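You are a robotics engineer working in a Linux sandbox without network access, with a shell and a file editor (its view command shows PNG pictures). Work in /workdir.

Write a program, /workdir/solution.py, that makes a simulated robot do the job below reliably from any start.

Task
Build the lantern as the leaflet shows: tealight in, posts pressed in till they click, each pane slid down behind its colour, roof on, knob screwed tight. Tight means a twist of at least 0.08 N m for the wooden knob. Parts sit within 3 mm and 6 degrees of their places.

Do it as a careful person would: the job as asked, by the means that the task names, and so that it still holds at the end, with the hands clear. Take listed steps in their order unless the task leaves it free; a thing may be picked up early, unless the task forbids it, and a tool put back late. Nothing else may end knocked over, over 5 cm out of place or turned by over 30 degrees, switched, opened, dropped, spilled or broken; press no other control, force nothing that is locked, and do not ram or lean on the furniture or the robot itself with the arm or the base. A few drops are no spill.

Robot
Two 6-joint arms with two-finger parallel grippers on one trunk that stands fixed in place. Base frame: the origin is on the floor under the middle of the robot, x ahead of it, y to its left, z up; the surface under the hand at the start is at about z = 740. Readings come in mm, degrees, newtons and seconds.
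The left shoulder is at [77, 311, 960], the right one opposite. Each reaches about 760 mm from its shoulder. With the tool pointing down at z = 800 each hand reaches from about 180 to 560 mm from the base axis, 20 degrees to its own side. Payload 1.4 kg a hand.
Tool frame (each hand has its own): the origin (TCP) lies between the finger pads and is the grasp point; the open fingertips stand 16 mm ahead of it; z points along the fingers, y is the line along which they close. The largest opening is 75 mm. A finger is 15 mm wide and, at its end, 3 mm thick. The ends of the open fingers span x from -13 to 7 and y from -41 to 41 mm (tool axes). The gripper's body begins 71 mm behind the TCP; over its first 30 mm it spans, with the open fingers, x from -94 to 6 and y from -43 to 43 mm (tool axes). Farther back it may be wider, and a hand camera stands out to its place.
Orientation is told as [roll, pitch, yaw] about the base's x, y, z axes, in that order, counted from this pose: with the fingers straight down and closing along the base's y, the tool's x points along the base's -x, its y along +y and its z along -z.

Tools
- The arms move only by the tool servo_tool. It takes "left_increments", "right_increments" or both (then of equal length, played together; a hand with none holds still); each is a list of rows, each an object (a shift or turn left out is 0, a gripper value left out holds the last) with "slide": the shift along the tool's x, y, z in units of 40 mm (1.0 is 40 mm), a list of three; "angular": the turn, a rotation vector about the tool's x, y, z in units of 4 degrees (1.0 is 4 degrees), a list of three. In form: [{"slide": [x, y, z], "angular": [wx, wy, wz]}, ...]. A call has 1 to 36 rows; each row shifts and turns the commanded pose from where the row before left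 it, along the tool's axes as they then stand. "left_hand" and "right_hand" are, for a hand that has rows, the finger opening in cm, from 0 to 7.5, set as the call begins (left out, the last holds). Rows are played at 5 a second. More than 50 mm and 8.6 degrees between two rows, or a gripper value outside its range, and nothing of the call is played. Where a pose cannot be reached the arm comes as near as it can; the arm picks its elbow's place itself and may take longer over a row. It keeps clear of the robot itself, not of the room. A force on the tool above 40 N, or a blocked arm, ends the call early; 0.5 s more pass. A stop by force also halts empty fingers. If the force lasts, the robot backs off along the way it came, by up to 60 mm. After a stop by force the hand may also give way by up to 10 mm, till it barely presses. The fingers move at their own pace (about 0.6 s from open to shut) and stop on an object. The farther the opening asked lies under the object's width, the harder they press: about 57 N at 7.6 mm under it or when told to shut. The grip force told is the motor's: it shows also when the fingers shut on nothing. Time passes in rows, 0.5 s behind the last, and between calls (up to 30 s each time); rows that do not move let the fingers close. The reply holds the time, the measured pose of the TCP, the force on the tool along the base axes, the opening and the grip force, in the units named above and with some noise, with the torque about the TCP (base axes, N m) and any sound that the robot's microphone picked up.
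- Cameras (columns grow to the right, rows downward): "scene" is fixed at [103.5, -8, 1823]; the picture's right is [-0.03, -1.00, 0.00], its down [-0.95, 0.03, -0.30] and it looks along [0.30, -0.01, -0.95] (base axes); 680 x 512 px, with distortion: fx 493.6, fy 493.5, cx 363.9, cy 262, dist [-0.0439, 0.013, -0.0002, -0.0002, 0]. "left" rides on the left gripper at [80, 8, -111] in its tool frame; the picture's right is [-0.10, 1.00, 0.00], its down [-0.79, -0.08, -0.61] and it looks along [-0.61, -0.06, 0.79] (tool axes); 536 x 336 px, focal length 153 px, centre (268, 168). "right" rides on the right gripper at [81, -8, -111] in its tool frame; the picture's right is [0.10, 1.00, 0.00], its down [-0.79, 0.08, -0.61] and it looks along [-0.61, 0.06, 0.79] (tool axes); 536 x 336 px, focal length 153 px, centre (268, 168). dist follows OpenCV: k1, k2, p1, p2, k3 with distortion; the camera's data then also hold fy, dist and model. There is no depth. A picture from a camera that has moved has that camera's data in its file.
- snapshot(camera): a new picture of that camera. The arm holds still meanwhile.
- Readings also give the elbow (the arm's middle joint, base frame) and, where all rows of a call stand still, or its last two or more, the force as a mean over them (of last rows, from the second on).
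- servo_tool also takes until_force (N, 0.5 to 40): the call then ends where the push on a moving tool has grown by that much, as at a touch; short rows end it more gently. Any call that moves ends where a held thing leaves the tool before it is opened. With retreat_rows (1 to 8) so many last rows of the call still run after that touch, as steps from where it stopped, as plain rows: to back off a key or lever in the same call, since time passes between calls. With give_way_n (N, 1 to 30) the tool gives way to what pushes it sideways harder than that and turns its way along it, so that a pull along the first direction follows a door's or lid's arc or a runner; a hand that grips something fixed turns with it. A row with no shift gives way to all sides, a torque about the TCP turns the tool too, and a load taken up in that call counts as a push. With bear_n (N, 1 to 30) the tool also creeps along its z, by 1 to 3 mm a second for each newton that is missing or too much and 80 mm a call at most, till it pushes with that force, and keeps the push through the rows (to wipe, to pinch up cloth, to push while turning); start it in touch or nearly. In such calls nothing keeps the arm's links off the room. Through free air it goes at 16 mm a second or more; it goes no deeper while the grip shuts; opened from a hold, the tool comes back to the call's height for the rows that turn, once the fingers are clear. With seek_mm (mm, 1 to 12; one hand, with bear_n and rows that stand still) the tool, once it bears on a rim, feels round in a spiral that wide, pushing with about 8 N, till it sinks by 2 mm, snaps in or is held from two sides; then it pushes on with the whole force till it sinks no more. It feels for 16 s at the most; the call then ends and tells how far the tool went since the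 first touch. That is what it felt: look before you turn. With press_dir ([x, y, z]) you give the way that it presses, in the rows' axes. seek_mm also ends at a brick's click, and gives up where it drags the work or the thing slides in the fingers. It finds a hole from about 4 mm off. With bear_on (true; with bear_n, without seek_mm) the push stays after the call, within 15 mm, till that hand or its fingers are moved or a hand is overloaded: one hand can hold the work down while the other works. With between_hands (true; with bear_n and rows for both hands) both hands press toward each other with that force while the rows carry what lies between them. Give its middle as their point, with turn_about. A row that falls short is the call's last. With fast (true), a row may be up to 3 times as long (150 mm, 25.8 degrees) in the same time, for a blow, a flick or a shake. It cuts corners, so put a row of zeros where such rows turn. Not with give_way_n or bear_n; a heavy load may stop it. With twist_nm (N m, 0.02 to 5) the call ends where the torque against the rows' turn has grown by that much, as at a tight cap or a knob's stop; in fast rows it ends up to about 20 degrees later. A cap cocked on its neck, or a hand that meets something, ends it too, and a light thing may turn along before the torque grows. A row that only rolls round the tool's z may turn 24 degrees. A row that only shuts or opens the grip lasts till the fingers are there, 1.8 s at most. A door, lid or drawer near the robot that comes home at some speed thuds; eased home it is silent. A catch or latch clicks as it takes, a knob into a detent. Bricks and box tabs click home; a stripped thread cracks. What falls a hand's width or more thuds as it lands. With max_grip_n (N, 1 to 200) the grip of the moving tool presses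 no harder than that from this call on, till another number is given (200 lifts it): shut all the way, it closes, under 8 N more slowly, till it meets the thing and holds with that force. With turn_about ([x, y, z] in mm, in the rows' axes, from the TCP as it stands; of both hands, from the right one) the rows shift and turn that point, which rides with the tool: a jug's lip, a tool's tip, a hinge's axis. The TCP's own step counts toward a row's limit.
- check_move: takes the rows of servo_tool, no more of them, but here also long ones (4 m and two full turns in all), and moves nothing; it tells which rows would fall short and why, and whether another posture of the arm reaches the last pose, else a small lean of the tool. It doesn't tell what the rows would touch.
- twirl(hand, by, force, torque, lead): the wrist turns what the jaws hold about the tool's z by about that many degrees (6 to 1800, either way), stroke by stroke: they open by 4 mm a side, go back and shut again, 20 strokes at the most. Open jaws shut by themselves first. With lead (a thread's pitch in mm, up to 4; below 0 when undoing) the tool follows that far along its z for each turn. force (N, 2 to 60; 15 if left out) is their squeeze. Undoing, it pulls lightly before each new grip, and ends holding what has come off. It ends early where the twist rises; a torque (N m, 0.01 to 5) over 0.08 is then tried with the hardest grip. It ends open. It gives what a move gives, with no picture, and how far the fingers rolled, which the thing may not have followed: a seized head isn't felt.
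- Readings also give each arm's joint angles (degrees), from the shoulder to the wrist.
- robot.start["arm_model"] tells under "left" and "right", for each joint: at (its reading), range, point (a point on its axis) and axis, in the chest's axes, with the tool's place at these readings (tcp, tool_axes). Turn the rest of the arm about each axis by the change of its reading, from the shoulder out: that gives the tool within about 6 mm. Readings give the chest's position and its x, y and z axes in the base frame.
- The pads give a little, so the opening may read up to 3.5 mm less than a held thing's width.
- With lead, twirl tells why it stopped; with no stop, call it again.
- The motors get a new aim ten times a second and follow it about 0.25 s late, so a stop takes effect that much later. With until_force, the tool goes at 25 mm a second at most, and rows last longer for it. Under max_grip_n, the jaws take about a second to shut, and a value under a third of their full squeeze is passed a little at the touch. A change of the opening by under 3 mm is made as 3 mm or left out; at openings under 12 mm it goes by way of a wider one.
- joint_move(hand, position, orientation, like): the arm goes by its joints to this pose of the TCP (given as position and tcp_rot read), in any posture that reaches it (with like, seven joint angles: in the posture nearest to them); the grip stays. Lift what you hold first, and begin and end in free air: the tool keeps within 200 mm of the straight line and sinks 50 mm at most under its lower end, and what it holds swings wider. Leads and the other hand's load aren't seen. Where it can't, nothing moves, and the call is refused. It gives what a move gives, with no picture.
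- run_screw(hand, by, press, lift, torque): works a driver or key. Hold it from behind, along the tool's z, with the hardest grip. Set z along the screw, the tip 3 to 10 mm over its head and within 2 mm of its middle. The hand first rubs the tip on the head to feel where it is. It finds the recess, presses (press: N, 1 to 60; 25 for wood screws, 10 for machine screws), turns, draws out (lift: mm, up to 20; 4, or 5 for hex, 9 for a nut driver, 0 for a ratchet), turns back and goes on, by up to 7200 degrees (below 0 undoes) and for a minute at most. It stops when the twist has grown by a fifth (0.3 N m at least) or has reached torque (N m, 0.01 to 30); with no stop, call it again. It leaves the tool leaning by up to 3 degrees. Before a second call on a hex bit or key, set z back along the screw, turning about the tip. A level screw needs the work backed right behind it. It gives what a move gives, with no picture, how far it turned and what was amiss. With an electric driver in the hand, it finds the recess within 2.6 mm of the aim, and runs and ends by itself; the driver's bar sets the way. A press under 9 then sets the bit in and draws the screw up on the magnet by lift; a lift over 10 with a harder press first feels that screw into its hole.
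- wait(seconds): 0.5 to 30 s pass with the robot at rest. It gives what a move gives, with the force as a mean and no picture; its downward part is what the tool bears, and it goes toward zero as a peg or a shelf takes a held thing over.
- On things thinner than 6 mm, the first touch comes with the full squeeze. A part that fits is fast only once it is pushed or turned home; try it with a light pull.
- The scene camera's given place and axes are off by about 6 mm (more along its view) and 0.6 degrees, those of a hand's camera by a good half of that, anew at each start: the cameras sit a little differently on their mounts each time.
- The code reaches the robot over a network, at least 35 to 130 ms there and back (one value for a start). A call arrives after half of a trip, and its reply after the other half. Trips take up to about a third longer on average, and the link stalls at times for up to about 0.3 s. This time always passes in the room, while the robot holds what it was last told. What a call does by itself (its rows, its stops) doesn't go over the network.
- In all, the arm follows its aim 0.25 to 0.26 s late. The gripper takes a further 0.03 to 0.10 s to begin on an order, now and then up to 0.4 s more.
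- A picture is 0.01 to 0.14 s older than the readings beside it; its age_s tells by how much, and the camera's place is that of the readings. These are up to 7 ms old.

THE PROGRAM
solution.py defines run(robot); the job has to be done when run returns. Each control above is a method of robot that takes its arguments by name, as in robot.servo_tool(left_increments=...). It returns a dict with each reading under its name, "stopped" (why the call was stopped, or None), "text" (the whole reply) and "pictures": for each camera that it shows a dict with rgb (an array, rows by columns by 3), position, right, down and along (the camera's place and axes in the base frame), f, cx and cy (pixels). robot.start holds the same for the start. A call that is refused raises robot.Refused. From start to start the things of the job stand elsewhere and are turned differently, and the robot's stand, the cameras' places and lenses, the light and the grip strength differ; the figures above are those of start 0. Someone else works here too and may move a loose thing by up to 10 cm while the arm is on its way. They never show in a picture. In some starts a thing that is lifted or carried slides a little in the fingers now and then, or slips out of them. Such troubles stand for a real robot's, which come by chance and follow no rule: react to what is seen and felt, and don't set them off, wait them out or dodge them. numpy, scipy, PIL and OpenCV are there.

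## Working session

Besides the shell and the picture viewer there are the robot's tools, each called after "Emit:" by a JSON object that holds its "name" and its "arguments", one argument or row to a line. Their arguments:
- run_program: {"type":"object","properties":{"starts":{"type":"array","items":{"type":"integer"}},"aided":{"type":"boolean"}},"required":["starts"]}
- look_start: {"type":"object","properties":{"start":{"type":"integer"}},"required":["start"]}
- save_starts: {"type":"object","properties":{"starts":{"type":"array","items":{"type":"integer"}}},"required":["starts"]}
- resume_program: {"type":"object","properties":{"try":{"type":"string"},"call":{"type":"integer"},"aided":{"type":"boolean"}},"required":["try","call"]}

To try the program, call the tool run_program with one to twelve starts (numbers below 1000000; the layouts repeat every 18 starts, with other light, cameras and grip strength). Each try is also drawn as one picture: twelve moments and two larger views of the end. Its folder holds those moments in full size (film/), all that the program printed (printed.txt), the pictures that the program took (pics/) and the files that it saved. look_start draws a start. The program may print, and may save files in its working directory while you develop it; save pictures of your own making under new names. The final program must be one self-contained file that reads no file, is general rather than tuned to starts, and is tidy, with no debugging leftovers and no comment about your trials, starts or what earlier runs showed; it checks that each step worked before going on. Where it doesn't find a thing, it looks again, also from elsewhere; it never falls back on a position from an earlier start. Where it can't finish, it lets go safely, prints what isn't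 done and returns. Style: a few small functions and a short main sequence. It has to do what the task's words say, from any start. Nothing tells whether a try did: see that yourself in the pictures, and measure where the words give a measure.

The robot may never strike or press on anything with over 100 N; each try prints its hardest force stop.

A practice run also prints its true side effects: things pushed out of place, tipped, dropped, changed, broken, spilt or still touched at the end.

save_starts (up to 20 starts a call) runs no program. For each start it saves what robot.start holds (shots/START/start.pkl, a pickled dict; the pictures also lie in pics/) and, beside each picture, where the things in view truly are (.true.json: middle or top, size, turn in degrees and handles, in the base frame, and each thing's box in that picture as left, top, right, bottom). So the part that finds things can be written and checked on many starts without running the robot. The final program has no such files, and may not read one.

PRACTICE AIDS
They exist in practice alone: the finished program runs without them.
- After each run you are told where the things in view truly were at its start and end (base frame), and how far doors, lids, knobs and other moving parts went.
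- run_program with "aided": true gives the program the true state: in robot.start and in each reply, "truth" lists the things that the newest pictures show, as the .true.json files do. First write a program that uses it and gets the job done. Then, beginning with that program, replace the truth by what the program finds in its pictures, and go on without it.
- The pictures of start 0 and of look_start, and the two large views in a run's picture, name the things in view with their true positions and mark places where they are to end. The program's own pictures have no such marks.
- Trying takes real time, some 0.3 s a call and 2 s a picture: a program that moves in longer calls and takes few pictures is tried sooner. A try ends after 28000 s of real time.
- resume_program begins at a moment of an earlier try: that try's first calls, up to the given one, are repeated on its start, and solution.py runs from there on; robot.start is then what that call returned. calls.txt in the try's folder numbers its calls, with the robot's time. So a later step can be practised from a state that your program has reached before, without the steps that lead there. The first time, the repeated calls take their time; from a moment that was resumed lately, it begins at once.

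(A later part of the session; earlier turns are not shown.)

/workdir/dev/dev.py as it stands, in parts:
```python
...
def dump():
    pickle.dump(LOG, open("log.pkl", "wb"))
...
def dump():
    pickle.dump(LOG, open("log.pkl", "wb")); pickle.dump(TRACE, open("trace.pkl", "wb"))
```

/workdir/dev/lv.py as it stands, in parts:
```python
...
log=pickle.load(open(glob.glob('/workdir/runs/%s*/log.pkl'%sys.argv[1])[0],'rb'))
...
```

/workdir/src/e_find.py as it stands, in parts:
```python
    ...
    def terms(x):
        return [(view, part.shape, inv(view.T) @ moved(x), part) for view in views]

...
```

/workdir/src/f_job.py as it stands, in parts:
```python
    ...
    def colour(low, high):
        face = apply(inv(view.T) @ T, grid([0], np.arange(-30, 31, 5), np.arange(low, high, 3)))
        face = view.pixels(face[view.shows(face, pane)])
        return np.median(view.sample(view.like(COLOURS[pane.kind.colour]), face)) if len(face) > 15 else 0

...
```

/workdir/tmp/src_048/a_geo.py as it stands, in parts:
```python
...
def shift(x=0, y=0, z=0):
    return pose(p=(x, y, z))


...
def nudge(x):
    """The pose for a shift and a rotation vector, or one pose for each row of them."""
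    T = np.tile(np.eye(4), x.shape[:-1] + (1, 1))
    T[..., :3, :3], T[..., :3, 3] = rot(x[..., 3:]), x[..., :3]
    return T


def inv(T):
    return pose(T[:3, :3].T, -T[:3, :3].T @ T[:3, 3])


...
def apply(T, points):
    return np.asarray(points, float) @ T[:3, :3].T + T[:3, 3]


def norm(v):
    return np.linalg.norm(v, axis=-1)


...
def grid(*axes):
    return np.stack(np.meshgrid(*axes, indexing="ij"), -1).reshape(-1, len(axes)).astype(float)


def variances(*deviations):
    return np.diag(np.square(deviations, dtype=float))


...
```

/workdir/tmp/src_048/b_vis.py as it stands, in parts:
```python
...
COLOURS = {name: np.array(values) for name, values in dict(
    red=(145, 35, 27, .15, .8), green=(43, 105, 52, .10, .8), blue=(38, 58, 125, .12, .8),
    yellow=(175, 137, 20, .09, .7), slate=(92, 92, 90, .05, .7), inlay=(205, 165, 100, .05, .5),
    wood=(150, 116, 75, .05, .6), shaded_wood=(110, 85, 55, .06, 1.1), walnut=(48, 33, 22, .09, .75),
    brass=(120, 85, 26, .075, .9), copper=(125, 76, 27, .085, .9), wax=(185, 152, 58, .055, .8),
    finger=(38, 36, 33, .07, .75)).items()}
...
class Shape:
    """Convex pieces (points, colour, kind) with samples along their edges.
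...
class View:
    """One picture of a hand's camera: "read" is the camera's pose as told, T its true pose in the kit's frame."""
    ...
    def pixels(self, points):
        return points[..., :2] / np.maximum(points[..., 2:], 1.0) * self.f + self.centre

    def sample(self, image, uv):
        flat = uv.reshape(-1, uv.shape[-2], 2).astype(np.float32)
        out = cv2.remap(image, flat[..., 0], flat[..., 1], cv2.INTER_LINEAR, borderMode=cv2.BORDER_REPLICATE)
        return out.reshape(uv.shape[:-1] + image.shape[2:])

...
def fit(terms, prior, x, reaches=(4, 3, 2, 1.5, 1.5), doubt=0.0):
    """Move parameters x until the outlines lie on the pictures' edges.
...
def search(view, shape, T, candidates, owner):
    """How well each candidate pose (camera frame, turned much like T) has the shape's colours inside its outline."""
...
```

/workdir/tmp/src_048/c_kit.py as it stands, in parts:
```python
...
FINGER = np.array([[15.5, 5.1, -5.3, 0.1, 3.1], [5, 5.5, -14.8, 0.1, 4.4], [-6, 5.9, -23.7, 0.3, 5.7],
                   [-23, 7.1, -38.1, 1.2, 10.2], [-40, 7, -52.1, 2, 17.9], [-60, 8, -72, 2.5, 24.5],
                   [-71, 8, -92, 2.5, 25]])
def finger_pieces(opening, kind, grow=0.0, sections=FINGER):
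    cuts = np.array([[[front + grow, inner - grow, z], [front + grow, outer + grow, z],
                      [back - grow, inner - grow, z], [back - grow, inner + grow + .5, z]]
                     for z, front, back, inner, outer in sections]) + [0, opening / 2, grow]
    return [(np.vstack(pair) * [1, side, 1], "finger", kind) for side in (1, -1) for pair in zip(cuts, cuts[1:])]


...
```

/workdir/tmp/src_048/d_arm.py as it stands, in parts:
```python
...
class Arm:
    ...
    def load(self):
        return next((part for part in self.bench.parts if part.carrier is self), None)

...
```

View /workdir/tmp/a.png

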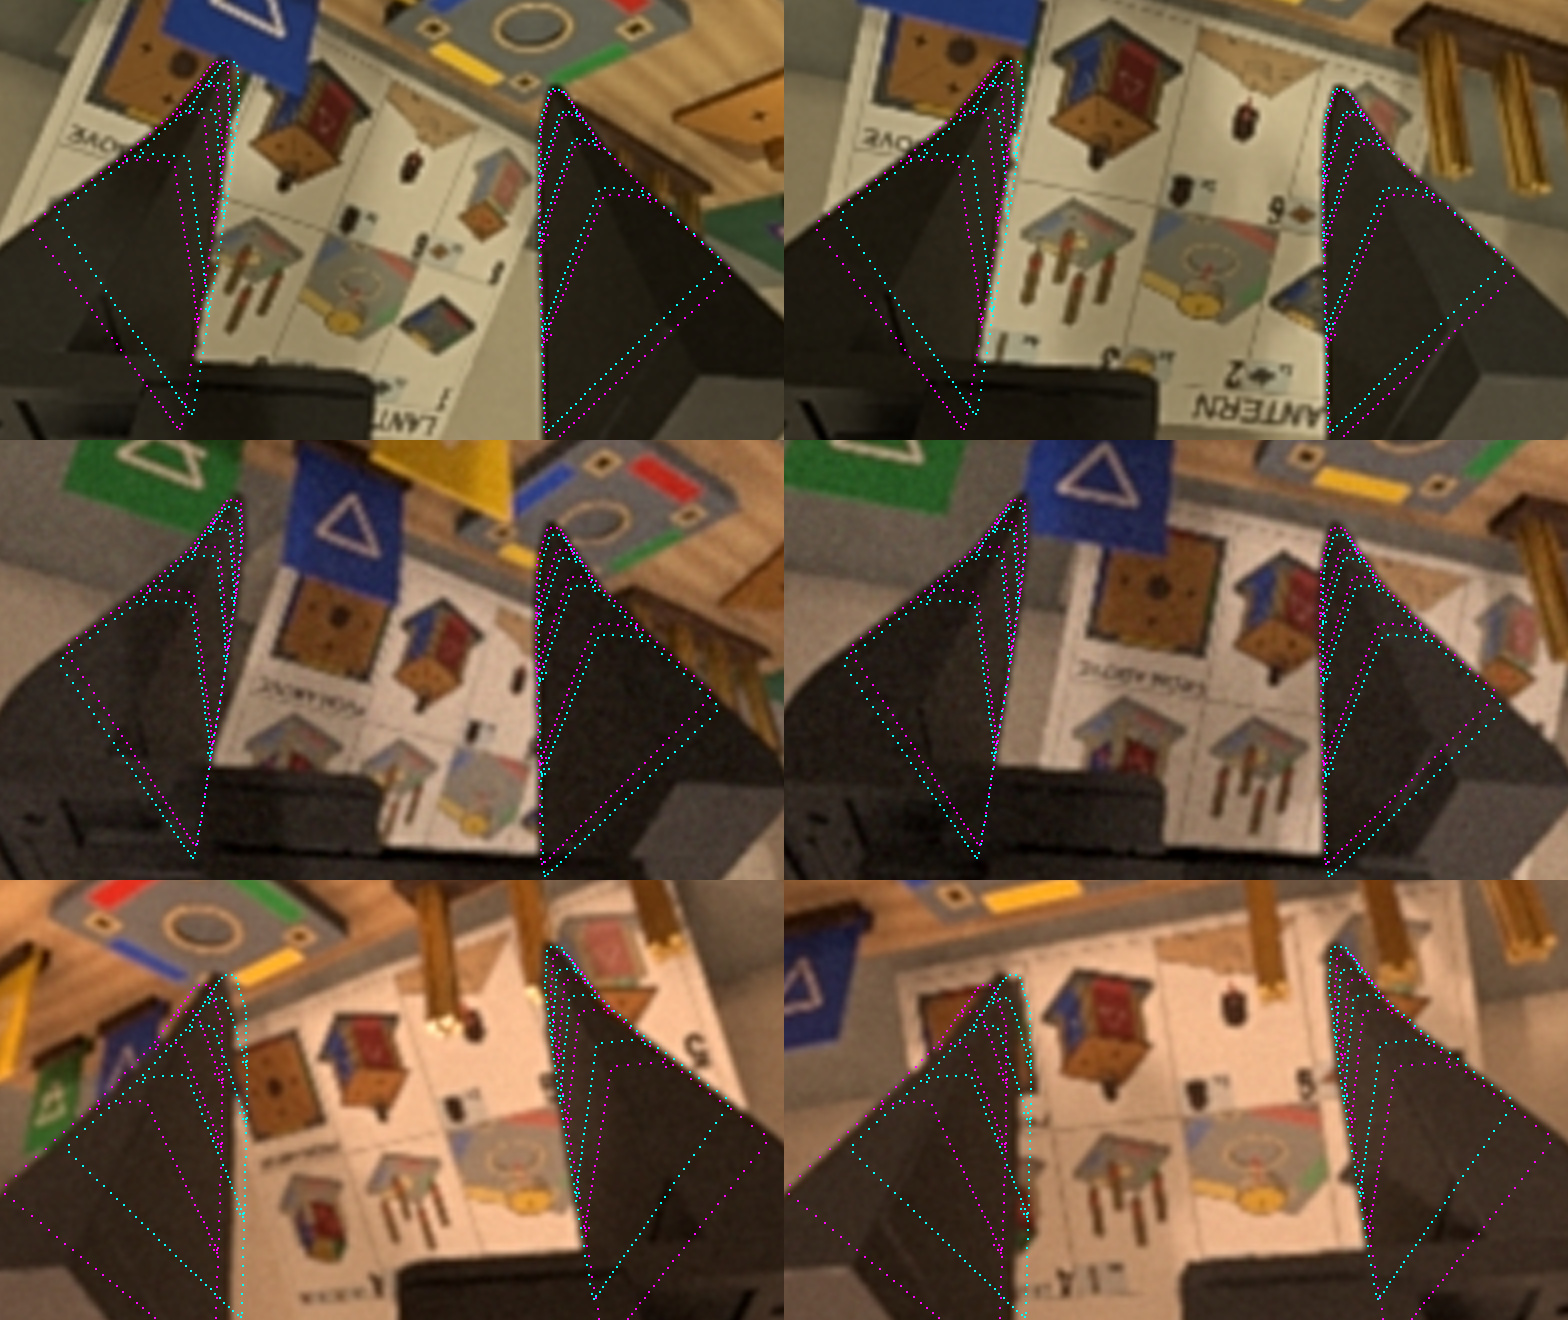

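```bash
cd /workdir; cat > tmp/calset.py <<'E'
import glob, pickle, re, numpy as np, json
from PIL import Image
out={}
for d in sorted(glob.glob('/workdir/runs/0[2-5]*_start*')):
    s=int(d.split('start')[-1])
    if s in out or not glob.glob(d+'/log.pkl') or not glob.glob(d+'/pics/000_left.png'): continue
    try: log=pickle.load(open(d+'/log.pkl','rb'))
    except Exception: continue
    if not log or log[0]['n']>5 or 'reading' not in log[0]: continue
    out[s]={}
    for side in ('left','right'):
        es=[e for e in log[:10] if e['side']==side and 'mount' not in e and 'found' not in e]
        if not es: out.pop(s,None); break
        rgb0=np.array(Image.open(d+f'/pics/000_{side}.png').convert('RGB'))
        out[s][side]=dict(rgbs=[rgb0]+[e['rgb'] for e in es], f=es[0]['f'], width=es[0]['width'], mount=np.linalg.inv(es[0]['reading'])@es[0]['read'])
print(len(out), sorted(out))
pickle.dump(out,open('/workdir/tmp/cal.pkl','wb'))
E
python tmp/calset.py
cat > tmp/cal.py <<'E'
import sys,re
ARGS=sys.argv[1:]
sys.argv=['x']
exec(open('/workdir/src/lv.py').read())
D=pickle.load(open('/workdir/tmp/cal.pkl','rb'))
def views_of(c,n): return [View(dict(rgb=r,f=c['f'],cx=268,cy=168,right=[1,0,0],down=[0,1,0],along=[0,0,1],position=[0,0,0])) for r in c['rgbs'][:n]]
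def calib(c,n,plain,adapt):
    views=views_of(c,n)
    fingers, given = Shape(*finger_pieces(c['width'], "body", sections=FINGER[:5]), step=2, plain=plain), inv(c['mount'])
    if adapt:
        inside=apply(given,grid([-20,-10,0],[-c['width']/2-4,c['width']/2+4],[-35,-25]))
        fingers.colour[:,:3]=np.median(np.vstack([v.sample(v.rgb,v.pixels(inside)) for v in views]),0)
    tries = grid(*[np.arange(-8, 8.1, 1.6)] * 2, np.arange(-18, 18.1, 3), [0], [0], [0])
    x = tries[sum(search(view, fingers, given, nudge(tries) @ given, None) for view in views).argmax(), :3]
    x, S, found = fit(lambda x: [(view, fingers, shift(*x) @ given, None) for view in views], variances(3, 3, 6), x)
    return -x,found,fingers.colour[0,:3]
if __name__=='__main__' and not ARGS:
    R=[]
    for s in sorted(D):
        for side in D[s]:
            a=calib(D[s][side],3,False,False); b=calib(D[s][side],3,True,True)
            R.append((*a[0],a[1],*b[0],b[1]))
            if norm(a[0]-b[0])>1 or b[1]<0.6: print(s,side,a[0],'%.2f'%a[1],b[0],'%.2f'%b[1],b[2])
    R=np.array(R); print(np.percentile(R[:,3],[0,5,50,100])*100,np.percentile(R[:,7],[0,5,50,100])*100, np.median(R[:,4:7]-R[:,:3],0), R[:,4:7].mean(0), R[:,4:7].std(0))
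E
python tmp/cal.py
```

```text
104 [2, 7, 9, 18, 19, 20, 21, 22, 23, 24, 25, 26, 27, 28, 29, 30, 31, 32, 33, 34, 35, 37, 40, 41, 42, 43, 44, 45, 46, 47, 48, 50, 51, 52, 53, 55, 56, 57, 58, 59, 60, 61, 62, 63, 64, 65, 66, 67, 68, 69, 70, 71, 72, 73, 74, 75, 76, 77, 78, 79, 80, 81, 82, 83, 84, 85, 86, 87, 88, 89, 90, 91, 92, 93, 94, 95, 96, 97, 98, 99, 100, 101, 102, 103, 104, 105, 106, 107, 108, 109, 110, 111, 112, 113, 114, 115, 116, 117, 118, 119, 120, 121, 200, 203]
2 left [ 3.6  1.1 -5.2] 0.44 [ 3.6  0.9 -4.8] 0.60 [36.5 31.1 25.7]
7 right [-0.9 -1.4 -7.3] 0.43 [-0.9 -1.9 -6.4] 0.61 [42.6 38.8 33.1]
18 left [-0.   1.7 -1.4] 0.40 [-0.   1.3 -0.7] 0.60 [44.6 39.6 33.4]
19 left [ 0.7  3.1 -3.5] 0.42 [ 0.7  2.7 -2.8] 0.59 [42.  37.2 31.3]
26 left [-1.1  2.1 -3.7] 0.45 [-1.2  1.4 -2.6] 0.63 [38. 34. 28.]
32 left [-1.4  0.3 -7.2] 0.44 [-1.4 -0.4 -6. ] 0.63 [40.1 36.1 31.5]
32 right [ 1.7  4.8 -5. ] 0.43 [ 1.7  4.3 -4.1] 0.61 [39.  35.2 29.2]
40 left [-2.7  3.2 -0.7] 0.42 [-2.7  1.2  2.8] 0.64 [35.2 33.5 29.3]
41 right [-1.5 -0.3 -4.2] 0.41 [-1.5 -1.3 -2.7] 0.63 [38.  32.1 25.2]
42 right [0.7 1.8 2.2] 0.44 [0.8 1.2 3.3] 0.63 [42.  36.9 31. ]
43 left [ -2.2  -1.8 -15. ] 0.43 [ -2.2  -2.1 -14.5] 0.60 [41.1 39.  34.8]
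43 right [1.3 2.5 2. ] 0.42 [1.2 2.5 2. ] 0.59 [33.1 33.1 29.4]
47 left [-0.9  4.3  6. ] 0.40 [-0.9  4.2  6.2] 0.58 [44.4 40.  34.4]
51 right [-3.2  1.4 -0.6] 0.40 [-3.2  1.4 -0.6] 0.59 [37.4 32.3 25.1]
52 left [-3.2 -6.7  0.2] 0.46 [-3.1 -6.  -1.1] 0.66 [38.5 33.1 24.5]
55 left [-3.   0.8 -0.4] 0.43 [-3.   0.1  0.8] 0.65 [36.  34.2 31.2]
56 left [1.3 1.5 0.4] 0.05 [1.8 1.  2.2] 0.59 [52.2 37.  25.3]
56 right [0.9 1.  3.8] 0.42 [0.9 0.3 5.1] 0.62 [39.9 33.9 26.8]
57 left [ 1.5  0.8 -7.7] 0.44 [ 1.5  0.3 -6.8] 0.63 [40.7 35.3 29.9]
62 left [ 3.1 -2.4  0.2] 0.45 [ 3.  -3.7  2.4] 0.64 [41.2 35.8 31.2]
66 right [-4.6 -2.3  1. ] 0.39 [-4.6 -2.6  1.7] 0.59 [34.9 31.3 25.7]
67 left [-2.6  0.9  5.2] 0.41 [-2.6  0.1  6.6] 0.60 [45.1 43.1 38.3]
69 right [-3.7 -0.5 -1.5] 0.41 [-3.6 -1.1 -0.2] 0.63 [38.8 32.9 27. ]
70 left [-0.9  5.   4.4] 0.41 [-0.9  4.8  4.7] 0.60 [41.9 36.8 31.3]
73 left [-1.3 -1.8  1.2] 0.42 [-1.4 -2.4  2.2] 0.63 [38.8 34.3 29.3]
76 left [-0.2  2.8  5.6] 0.43 [-0.3  1.4  8. ] 0.63 [38.6 33.6 29.5]
77 left [ 4.1 -0.9 -3.2] 0.43 [ 4.  -1.9 -1.3] 0.64 [36.9 32.9 28.5]
78 left [-3.   1.2 -0.6] 0.47 [-3.   0.6  0.6] 0.65 [40.8 36.1 30.7]
78 right [ 1.8  3.3 -7.7] 0.45 [ 1.8  2.7 -6.7] 0.63 [35.  32.2 28.2]
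79 right [-2.5 -1.6 -2.3] 0.40 [-2.4 -2.2 -1.2] 0.61 [34.5 30.7 25.8]
83 left [-1.3 -2.8 -1.4] 0.41 [-1.3 -3.4 -0.4] 0.61 [43.6 38.3 32. ]
83 right [-0.2  2.8 -1.2] 0.45 [-0.2  3.3 -2.1] 0.63 [38.2 34.  27.3]
84 left [-2.   2.2 -0.9] 0.41 [-2.   2.1 -0.9] 0.59 [44.  38.3 31.1]
84 right [ 2.6 -2.3  1.8] 0.44 [ 2.6 -1.8  0.8] 0.63 [38.5 33.  26.9]
85 left [-0.6 -3.4 -1.9] 0.41 [-0.6 -4.6  0.5] 0.60 [34.8 33.2 31. ]
86 right [ 1.4  1.5 -0.6] 0.46 [1.4 0.9 0.4] 0.65 [40.4 38.2 33.8]
87 left [-0.8  5.4  0.7] 0.42 [-0.8  4.8  1.9] 0.62 [38.4 35.5 29.3]
87 right [-2.6  2.8 -4.2] 0.41 [-2.5  2.4 -3.3] 0.59 [37.3 33.4 28.6]
90 right [-1.4  0.7 -0.5] 0.48 [-1.3  0.1  0.6] 0.66 [36.8 33.  28.2]
95 left [ 3.4 -0.5 -6.1] 0.46 [ 3.3 -1.  -5. ] 0.63 [40.3 35.7 30.1]
95 right [-3.9  3.2 -3.5] 0.40 [-3.7  1.8 -1.3] 0.62 [36.3 31.6 26.2]
96 right [0.1 1.4 2.7] 0.41 [0.2 0.8 3.7] 0.63 [39.9 33.9 27.5]
97 left [ 2.8 -1.3 -1.1] 0.42 [ 2.8 -1.3 -1. ] 0.60 [36.5 31.5 27. ]
98 right [-1.   1.6 -4. ] 0.42 [-0.9  1.  -2.9] 0.62 [36.  31.1 25.3]
99 left [ 1.8  3.4 -7.4] 0.43 [ 1.7  2.9 -6.5] 0.62 [34.9 30.7 24.4]
99 right [-0.2  2.4 -5. ] 0.45 [-0.2  1.5 -3.6] 0.63 [36.8 32.7 27.8]
100 left [-0.7  2.9 -0.6] 0.41 [-0.6  2.9 -0.5] 0.60 [47.2 39.8 31.5]
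100 right [-3.   2.9  5.2] 0.42 [-2.9  2.3  6.2] 0.62 [35.4 31.7 27.1]
101 left [2.  1.4 0.5] 0.41 [2.  1.1 0.9] 0.59 [38.9 35.9 30.7]
102 right [0.2 0.3 0.5] 0.43 [ 0.2  0.9 -0.4] 0.63 [37.8 33.  25.8]
103 left [-2.5  4.7  0.8] 0.42 [-2.5  3.6  2.8] 0.62 [34.3 30.  26. ]
104 right [-3.3 -2.5 -5.5] 0.48 [-3.3 -3.2 -4.2] 0.67 [36.2 34.8 30.2]
109 left [-2.2  1.4 -1.2] 0.41 [-2.2 -0.2  1.7] 0.62 [38.  34.2 29.5]
110 left [ 0.7  1.6 -0.5] 0.42 [0.7 0.7 1. ] 0.61 [37.1 32.8 27. ]
113 left [-0.8  2.1 -0.4] 0.43 [-0.8  1.   1.6] 0.62 [39.  34.2 28.7]
114 left [-1.1  4.4  0.2] 0.43 [-1.1  4.3  0.5] 0.60 [39.3 33.3 27.1]
114 right [ 2.1  0.2 -1.8] 0.44 [ 2.2 -0.3 -0.9] 0.63 [35.3 33.  29.6]
115 right [0.9 0.  3.3] 0.21 [0.8 0.5 2.4] 0.60 [37.2 32.5 22.3]
116 left [-5.5 -0.3  0.8] 0.42 [-5.5 -0.7  1.7] 0.60 [41.1 39.7 34.1]
117 right [-2.2  4.  10.5] 0.34 [-2.3  4.6  9.5] 0.61 [41.9 35.2 27.7]
121 left [-1.9  1.   3.2] 0.41 [-1.9 -0.2  5.3] 0.62 [49.  42.3 36.1]
200 left [-1.4 -0.6 -6.5] 0.41 [-1.4 -1.  -5.9] 0.60 [36.8 33.1 27.2]
200 right [ 0.1  2.5 -3. ] 0.25 [-0.   4.  -5.7] 0.64 [38.6 29.9 22.1]
[ 4.7 40.3 43.7 48. ] [57.6 59.6 62.9 66.8] [-0.  -0.2  0.3] [-0.1  0.7  0.5] [2.3 2.2 4.3]
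```

```bash
cd /workdir; cat > tmp/calset2.py <<'E'
import glob, pickle, re, numpy as np, json
from PIL import Image
out={}
for d in sorted(glob.glob('/workdir/runs/0[3-5]*_start*'),reverse=True):
    s=int(d.split('start')[-1])
    if s in out or not glob.glob(d+'/log.pkl') or not glob.glob(d+'/pics/000_left.png'): continue
    try: log=pickle.load(open(d+'/log.pkl','rb'))
    except Exception: continue
    if len(log)<110 or log[0]['n']>5 or 'reading' not in log[0]: continue
    out[s]={}
    for side in ('left','right'):
        es=[e for e in log[:10] if e['side']==side and 'mount' not in e and 'found' not in e]
        rgb0=np.array(Image.open(d+f'/pics/000_{side}.png').convert('RGB'))
        rest=[e for e in log if e['side']==side and 'mount' in e]
        def some(lo,hi,n):
            c=[e for e in rest if lo<=e['width']<=hi]
            return [(e['rgb'],e['width']) for e in c[::max(1,len(c)//n)][:n]]
        out[s][side]=dict(first=[(rgb0,75.)]+[(e['rgb'],e['width']) for e in es[:2]], shut=some(-1,0.5,3), mid=some(29.7,31,4), wide=some(74,76,3), f=es[0]['f'], mount=np.linalg.inv(es[0]['reading'])@es[0]['read'])
print(len(out), sorted(out))
pickle.dump(out,open('/workdir/tmp/cal2.pkl','wb'))
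E
python tmp/calset2.py
cat > tmp/cal2.py <<'E'
import sys,re
ARGS=sys.argv[1:]
sys.argv=['x']
exec(open('/workdir/src/lv.py').read())
D=pickle.load(open('/workdir/tmp/cal2.pkl','rb'))
@lru_cache(None)
def fshape(w,plain): return Shape(*finger_pieces(w, "body", sections=FINGER[:5]), step=2, plain=plain)
def calib(c,pics,plain=True,adapt=True):
    given=inv(c['mount']); terms=[]
    for rgb,w in pics:
        pic=dict(rgb=rgb,f=c['f'],cx=268,cy=168,right=[1,0,0],down=[0,1,0],along=[0,0,1],position=[0,0,0])
        v=View(pic); sh=fshape(round(w,1),plain)
        if adapt:
            inside=apply(given,grid([-20,-10,0],[-w/2-4,w/2+4],[-35,-25]))
            v=View(pic,COLOURS['finger'][:3]/np.median(v.sample(v.rgb,v.pixels(inside)),0))
        terms.append((v,sh))
    tries = grid(*[np.arange(-8, 8.1, 1.6)] * 2, np.arange(-18, 18.1, 3), [0], [0], [0])
    x = tries[sum(search(v, sh, given, nudge(tries) @ given, None) for v,sh in terms).argmax(), :3]
    x, S, found = fit(lambda x: [(v, sh, shift(*x) @ given, None) for v,sh in terms], variances(3, 3, 6), x)
    return np.r_[-x,found]
R=[]
for s in sorted(D)[::int(ARGS[0])]:
    for side,c in D[s].items():
        if not c['shut'] or not c['mid']: continue
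        r=[calib(c,c['first']+c['shut']+c['mid']+c['wide']), calib(c,c['first'],False,False), calib(c,c['first']), calib(c,c['first'][:2]+c['shut'][:1]), calib(c,c['first'][:2]+c['mid'][:1]), calib(c,c['wide']+c['mid'])]
        R.append(r)
        print(s,side,r[0][:3],'%.2f'%r[0][3],*[a[:3]-r[0][:3] for a in r[1:]])
R=np.array(R); E=R[:,1:,:3]-R[:,:1,:3]
print('mean\n',E.mean(0),'\nstd\n',E.std(0),'\nmax\n',np.abs(E).max(0), R[:,0,:3].mean(0), R[:,0,:3].std(0), R[:,:,3].min(0)*100)
E
python tmp/cal2.py 1 | tail -62
```

```text
64 [18, 19, 20, 21, 22, 23, 24, 25, 26, 27, 28, 29, 30, 31, 35, 40, 42, 43, 44, 45, 47, 48, 50, 51, 53, 55, 57, 61, 64, 65, 66, 67, 68, 69, 70, 71, 72, 73, 74, 75, 88, 89, 90, 91, 92, 93, 94, 95, 96, 97, 98, 99, 100, 113, 114, 115, 116, 117, 118, 119, 120, 121, 200, 203]
89 right [1.3 1.4 2.3] 0.55 [ 0.  -0.2  0.3] [ 0.  -0.3  0.4] [ 0.1 -0.6  0.9] [-0.   0.2 -0.4] [-0.   0.3 -0.4]
90 left [ 0.2  0.2 -0.2] 0.58 [ 0.   0.2 -0.4] [ 0.   0.  -0.1] [-0.  -0.8  1.2] [-0.   0.1 -0.1] [-0.   0.2 -0.2]
90 right [-1.3  0.2  0.6] 0.58 [-0.   0.5 -1. ] [-0.   0.1 -0.2] [-0.  -0.2  0.3] [-0.   0.6 -1. ] [-0.   0.5 -0.7]
91 left [-0.1  1.9 -1.5] 0.57 [-0.   0.1 -0.2] [-0.  -0.2  0.2] [-0.  -0.5  0.8] [ 0.   0.2 -0.2] [ 0.   0.3 -0.4]
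91 right [ 0.4 -1.6  0.5] 0.56 [-0.   0.6 -1.2] [ 0.   0.  -0.2] [ 0.  -0.4  0.5] [-0.   0.4 -0.8] [-0.   0.5 -0.7]
92 left [ 1.7  0.9 -3.2] 0.57 [-0.1  0.1 -0.2] [-0.1  0.1 -0.1] [-0.1 -0.5  0.9] [ 0.   0.1 -0.2] [ 0.   0.3 -0.4]
92 right [1.9 0.7 2.3] 0.57 [ 0.  -0.  -0.1] [ 0.  -0.  -0.1] [-0.  -0.4  0.5] [-0.   0.3 -0.5] [-0.   0.4 -0.5]
93 left [0.4 0.7 8.1] 0.58 [-0.  -0.2  0.2] [-0.  -0.4  0.4] [-0.  -0.8  1.2] [-0.  0. -0.] [ 0.   0.4 -0.5]
93 right [ 0.6 -2.   2.6] 0.55 [ 0.   0.5 -0.9] [ 0.   0.  -0.1] [ 0.  -0.4  0.5] [-0.   0.4 -0.6] [-0.1  0.7 -1. ]
94 left [3.8 1.3 0.6] 0.58 [-0.  -0.1 -0.1] [-0.1 -0.2  0.2] [-0.1 -0.2  0.2] [ 0. -0.  0.] [ 0.   0.3 -0.3]
94 right [-1.1 -0.6 -3.9] 0.57 [ 0. -0.  0.] [ 0.  -0.2  0.4] [ 0.1 -0.7  1.1] [-0.   0.1 -0.1] [-0.   0.2 -0.2]
95 left [ 3.3 -0.8 -5.3] 0.59 [ 0.   0.5 -1.2] [-0.  -0.3  0.3] [-0.1 -0.4  0.5] [ 0.   0.1 -0.2] [ 0.   0.3 -0.5]
95 right [-3.7  1.6 -1. ] 0.53 [-0.2  1.6 -2.5] [ 0.   0.2 -0.3] [ 0.1 -0.4  0.4] [-0.   0.4 -0.5] [-0.   0.5 -0.6]
96 left [ 0.3  0.3 -1.5] 0.58 [-0. -0. -0.] [-0.  -0.1  0.2] [-0.  -0.4  0.7] [ 0.   0.3 -0.6] [ 0.   0.5 -0.7]
96 right [0.2 0.1 4.9] 0.55 [-0.1  1.1 -1.9] [-0.   0.7 -1.3] [-0.  -0.1  0.1] [-0.1  0.6 -0.9] [ 0.   0.4 -0.6]
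97 left [ 2.8 -1.1 -1.4] 0.58 [-0.  -0.2  0.2] [-0.  -0.2  0.2] [-0.  -0.4  0.5] [ 0.   0.1 -0.1] [ 0.   0.2 -0.2]
97 right [-3.5  5.5  2.6] 0.56 [-0.   0.  -0.3] [ 0.  -0.2  0.3] [ 0.  -0.4  0.5] [0. 0. 0.] [-0.   0.2 -0.3]
98 left [-1.3  3.6 -3.3] 0.57 [-0.   0.2 -0.4] [-0.  -0.2  0.3] [-0.  -0.6  0.8] [ 0.   0.1 -0.1] [ 0.   0.4 -0.6]
98 right [-0.9  1.1 -3. ] 0.57 [-0.1  0.5 -1.1] [-0.  -0.5  0.8] [-0.  -0.4  0.7] [-0.  0.  0.] [-0.   0.1 -0.2]
99 left [ 1.7  3.2 -6.8] 0.56 [ 0.1  0.2 -0.5] [ 0.  -0.3  0.4] [ 0.  -0.7  1.1] [ 0.1  0.3 -0.5] [-0.   0.2 -0.3]
99 right [-0.2  1.7 -3.9] 0.57 [-0.   0.7 -1.2] [ 0.  -0.3  0.4] [ 0.  -0.3  0.5] [-0.   0.7 -0.9] [-0.   0.4 -0.5]
100 left [-0.6  3.3 -1.1] 0.55 [-0.1 -0.4  0.5] [-0.1 -0.4  0.5] [-0.1 -0.5  0.8] [-0.  -0.1  0.2] [ 0.   0.3 -0.5]
113 left [-0.8  1.3  1.2] 0.58 [-0.   0.8 -1.6] [-0.  -0.3  0.4] [-0.  -0.4  0.7] [ 0.   0.2 -0.3] [ 0.   0.3 -0.3]
113 right [ 1.8 -0.9  3.7] 0.56 [-0.  -0.1 -0.1] [-0.1  0.1 -0.3] [-0.  -0.4  0.4] [-0.   0.6 -1.2] [-0.   0.5 -0.6]
114 left [-1.   4.3  0.6] 0.55 [-0.1  0.1 -0.3] [-0.1 -0.  -0. ] [-0.1 -0.4  0.5] [ 0.   0.1 -0.3] [ 0.   0.3 -0.4]
114 right [ 2.2 -0.2 -1. ] 0.56 [-0.   0.5 -0.8] [-0.  -0.1  0. ] [-0.  -0.5  0.8] [-0.   0.3 -0.6] [-0.   0.4 -0.5]
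115 left [-4.6  1.3 -5.2] 0.56 [ 0.  -0.5  0.7] [ 0.  -0.5  0.6] [ 0.  -0.6  0.9] [ 0.   0.1 -0.2] [-0.   0.5 -0.8]
115 right [0.8 0.9 1.7] 0.48 [ 0.1 -0.9  1.6] [ 0.  -0.6  0.9] [ 0.1 -0.6  0.8] [-0.  -0.2  0.3] [-0.   0.3 -0.2]
116 left [-5.5 -1.1  2.3] 0.56 [ 0.   0.8 -1.5] [ 0.   0.4 -0.7] [ 0.1 -0.4  0.5] [-0.   0.7 -1.3] [-0.   0.7 -1.4]
116 right [ 2.1 -1.8 -0.7] 0.56 [ 0.  -0.2  0.3] [ 0.  -0.3  0.5] [ 0.  -0.4  0.7] [-0.   0.1 -0.1] [-0.   0.4 -0.5]
117 left [ 0.8  1.  -3.2] 0.57 [ 0.   0.2 -0.4] [ 0.   0.  -0.1] [ 0.  -0.2  0.3] [ 0.   0.2 -0.4] [ 0.   0.2 -0.3]
117 right [-2.2  4.7  9.4] 0.54 [ 0.  -0.7  1.1] [-0.  -0.1  0. ] [-0.  -0.2  0.2] [-0.   0.2 -0.3] [-0.   0.3 -0.4]
118 left [-2.5  4.1 -3.7] 0.56 [-0.  -0.3  0.5] [-0.  -0.4  0.7] [-0.  -0.4  0.7] [-0.   0.1 -0.3] [-0.   0.3 -0.5]
118 right [-2.1  0.1  2.7] 0.56 [-0.   0.  -0.1] [ 0.  -0.2  0.1] [ 0.  -0.6  0.7] [-0.   0.1 -0.3] [-0.   0.4 -0.4]
119 left [-0.7  4.1  1.3] 0.56 [ 0.   0.2 -0.4] [ 0.  -0.1  0.1] [ 0.  -0.2  0.1] [ 0.   0.1 -0.2] [-0.   0.1 -0.1]
119 right [5.6 2.4 2.8] 0.56 [ 0.   0.  -0.1] [ 0.  -0.1  0.1] [-0.  -0.5  0.8] [-0.  0. -0.] [-0.   0.6 -1. ]
120 left [ 3.   0.8 -2.1] 0.58 [-0.   0.  -0.1] [-0.  -0.2  0.2] [-0.  -0.2  0.2] [ 0.   0.2 -0.3] [ 0.   0.4 -0.6]
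120 right [1.  2.8 7.3] 0.57 [-0.  -0.2  0.2] [-0.  -0.1  0.2] [-0.  -0.7  1.1] [-0.   0.3 -0.4] [-0.   0.5 -0.7]
121 left [-1.8  0.2  4.9] 0.56 [-0.   0.9 -1.7] [-0.  -0.3  0.4] [-0.  -0.5  0.6] [ 0.   0.3 -0.6] [ 0.   0.6 -1.1]
121 right [-1.   3.1  6.5] 0.57 [-0.   0.2 -0.5] [-0.   0.2 -0.5] [-0.  -0.1  0. ] [-0.   0.5 -0.9] [-0.   0.4 -0.5]
200 left [-1.4 -1.  -5.6] 0.57 [-0.   0.4 -0.9] [ 0.   0.1 -0.3] [ 0.  -0.7  0.9] [ 0.   0.2 -0.5] [-0.   0.3 -0.2]
200 right [-0.   4.1 -5.9] 0.53 [ 0.1 -1.7  2.9] [-0.  -0.2  0.3] [ 0.  -0.5  0.7] [-0.   0.2 -0.3] [-0.   0.6 -0.9]
203 left [ 2.4 -1.2  5.3] 0.59 [ 0.   0.1 -0.2] [-0.  -0.2  0.2] [-0.  -0.4  0.5] [ 0.   0.1 -0.2] [-0.   0.2 -0.2]
203 right [-2.   1.8 -1.4] 0.55 [ 0.  -0.2  0.2] [ 0.  -0.3  0.5] [ 0.  -0.3  0.4] [ 0. -0. -0.] [-0.   0.5 -0.8]
mean
 [[-0.   0.1 -0.3]
 [-0.  -0.1  0.1]
 [ 0.  -0.4  0.6]
 [-0.   0.3 -0.5]
 [-0.   0.4 -0.6]] 
std
 [[0.  0.5 0.8]
 [0.  0.2 0.4]
 [0.  0.2 0.3]
 [0.  0.2 0.4]
 [0.  0.1 0.2]] 
max
 [[0.2 1.7 2.9]
 [0.1 0.7 1.3]
 [0.1 0.9 1.4]
 [0.1 0.7 1.3]
 [0.1 0.7 1.4]] [-0.   0.7  0.9] [2.2 2.  4.3] [48.2 20.7 58.1 47.8 55.9 51. ]
```

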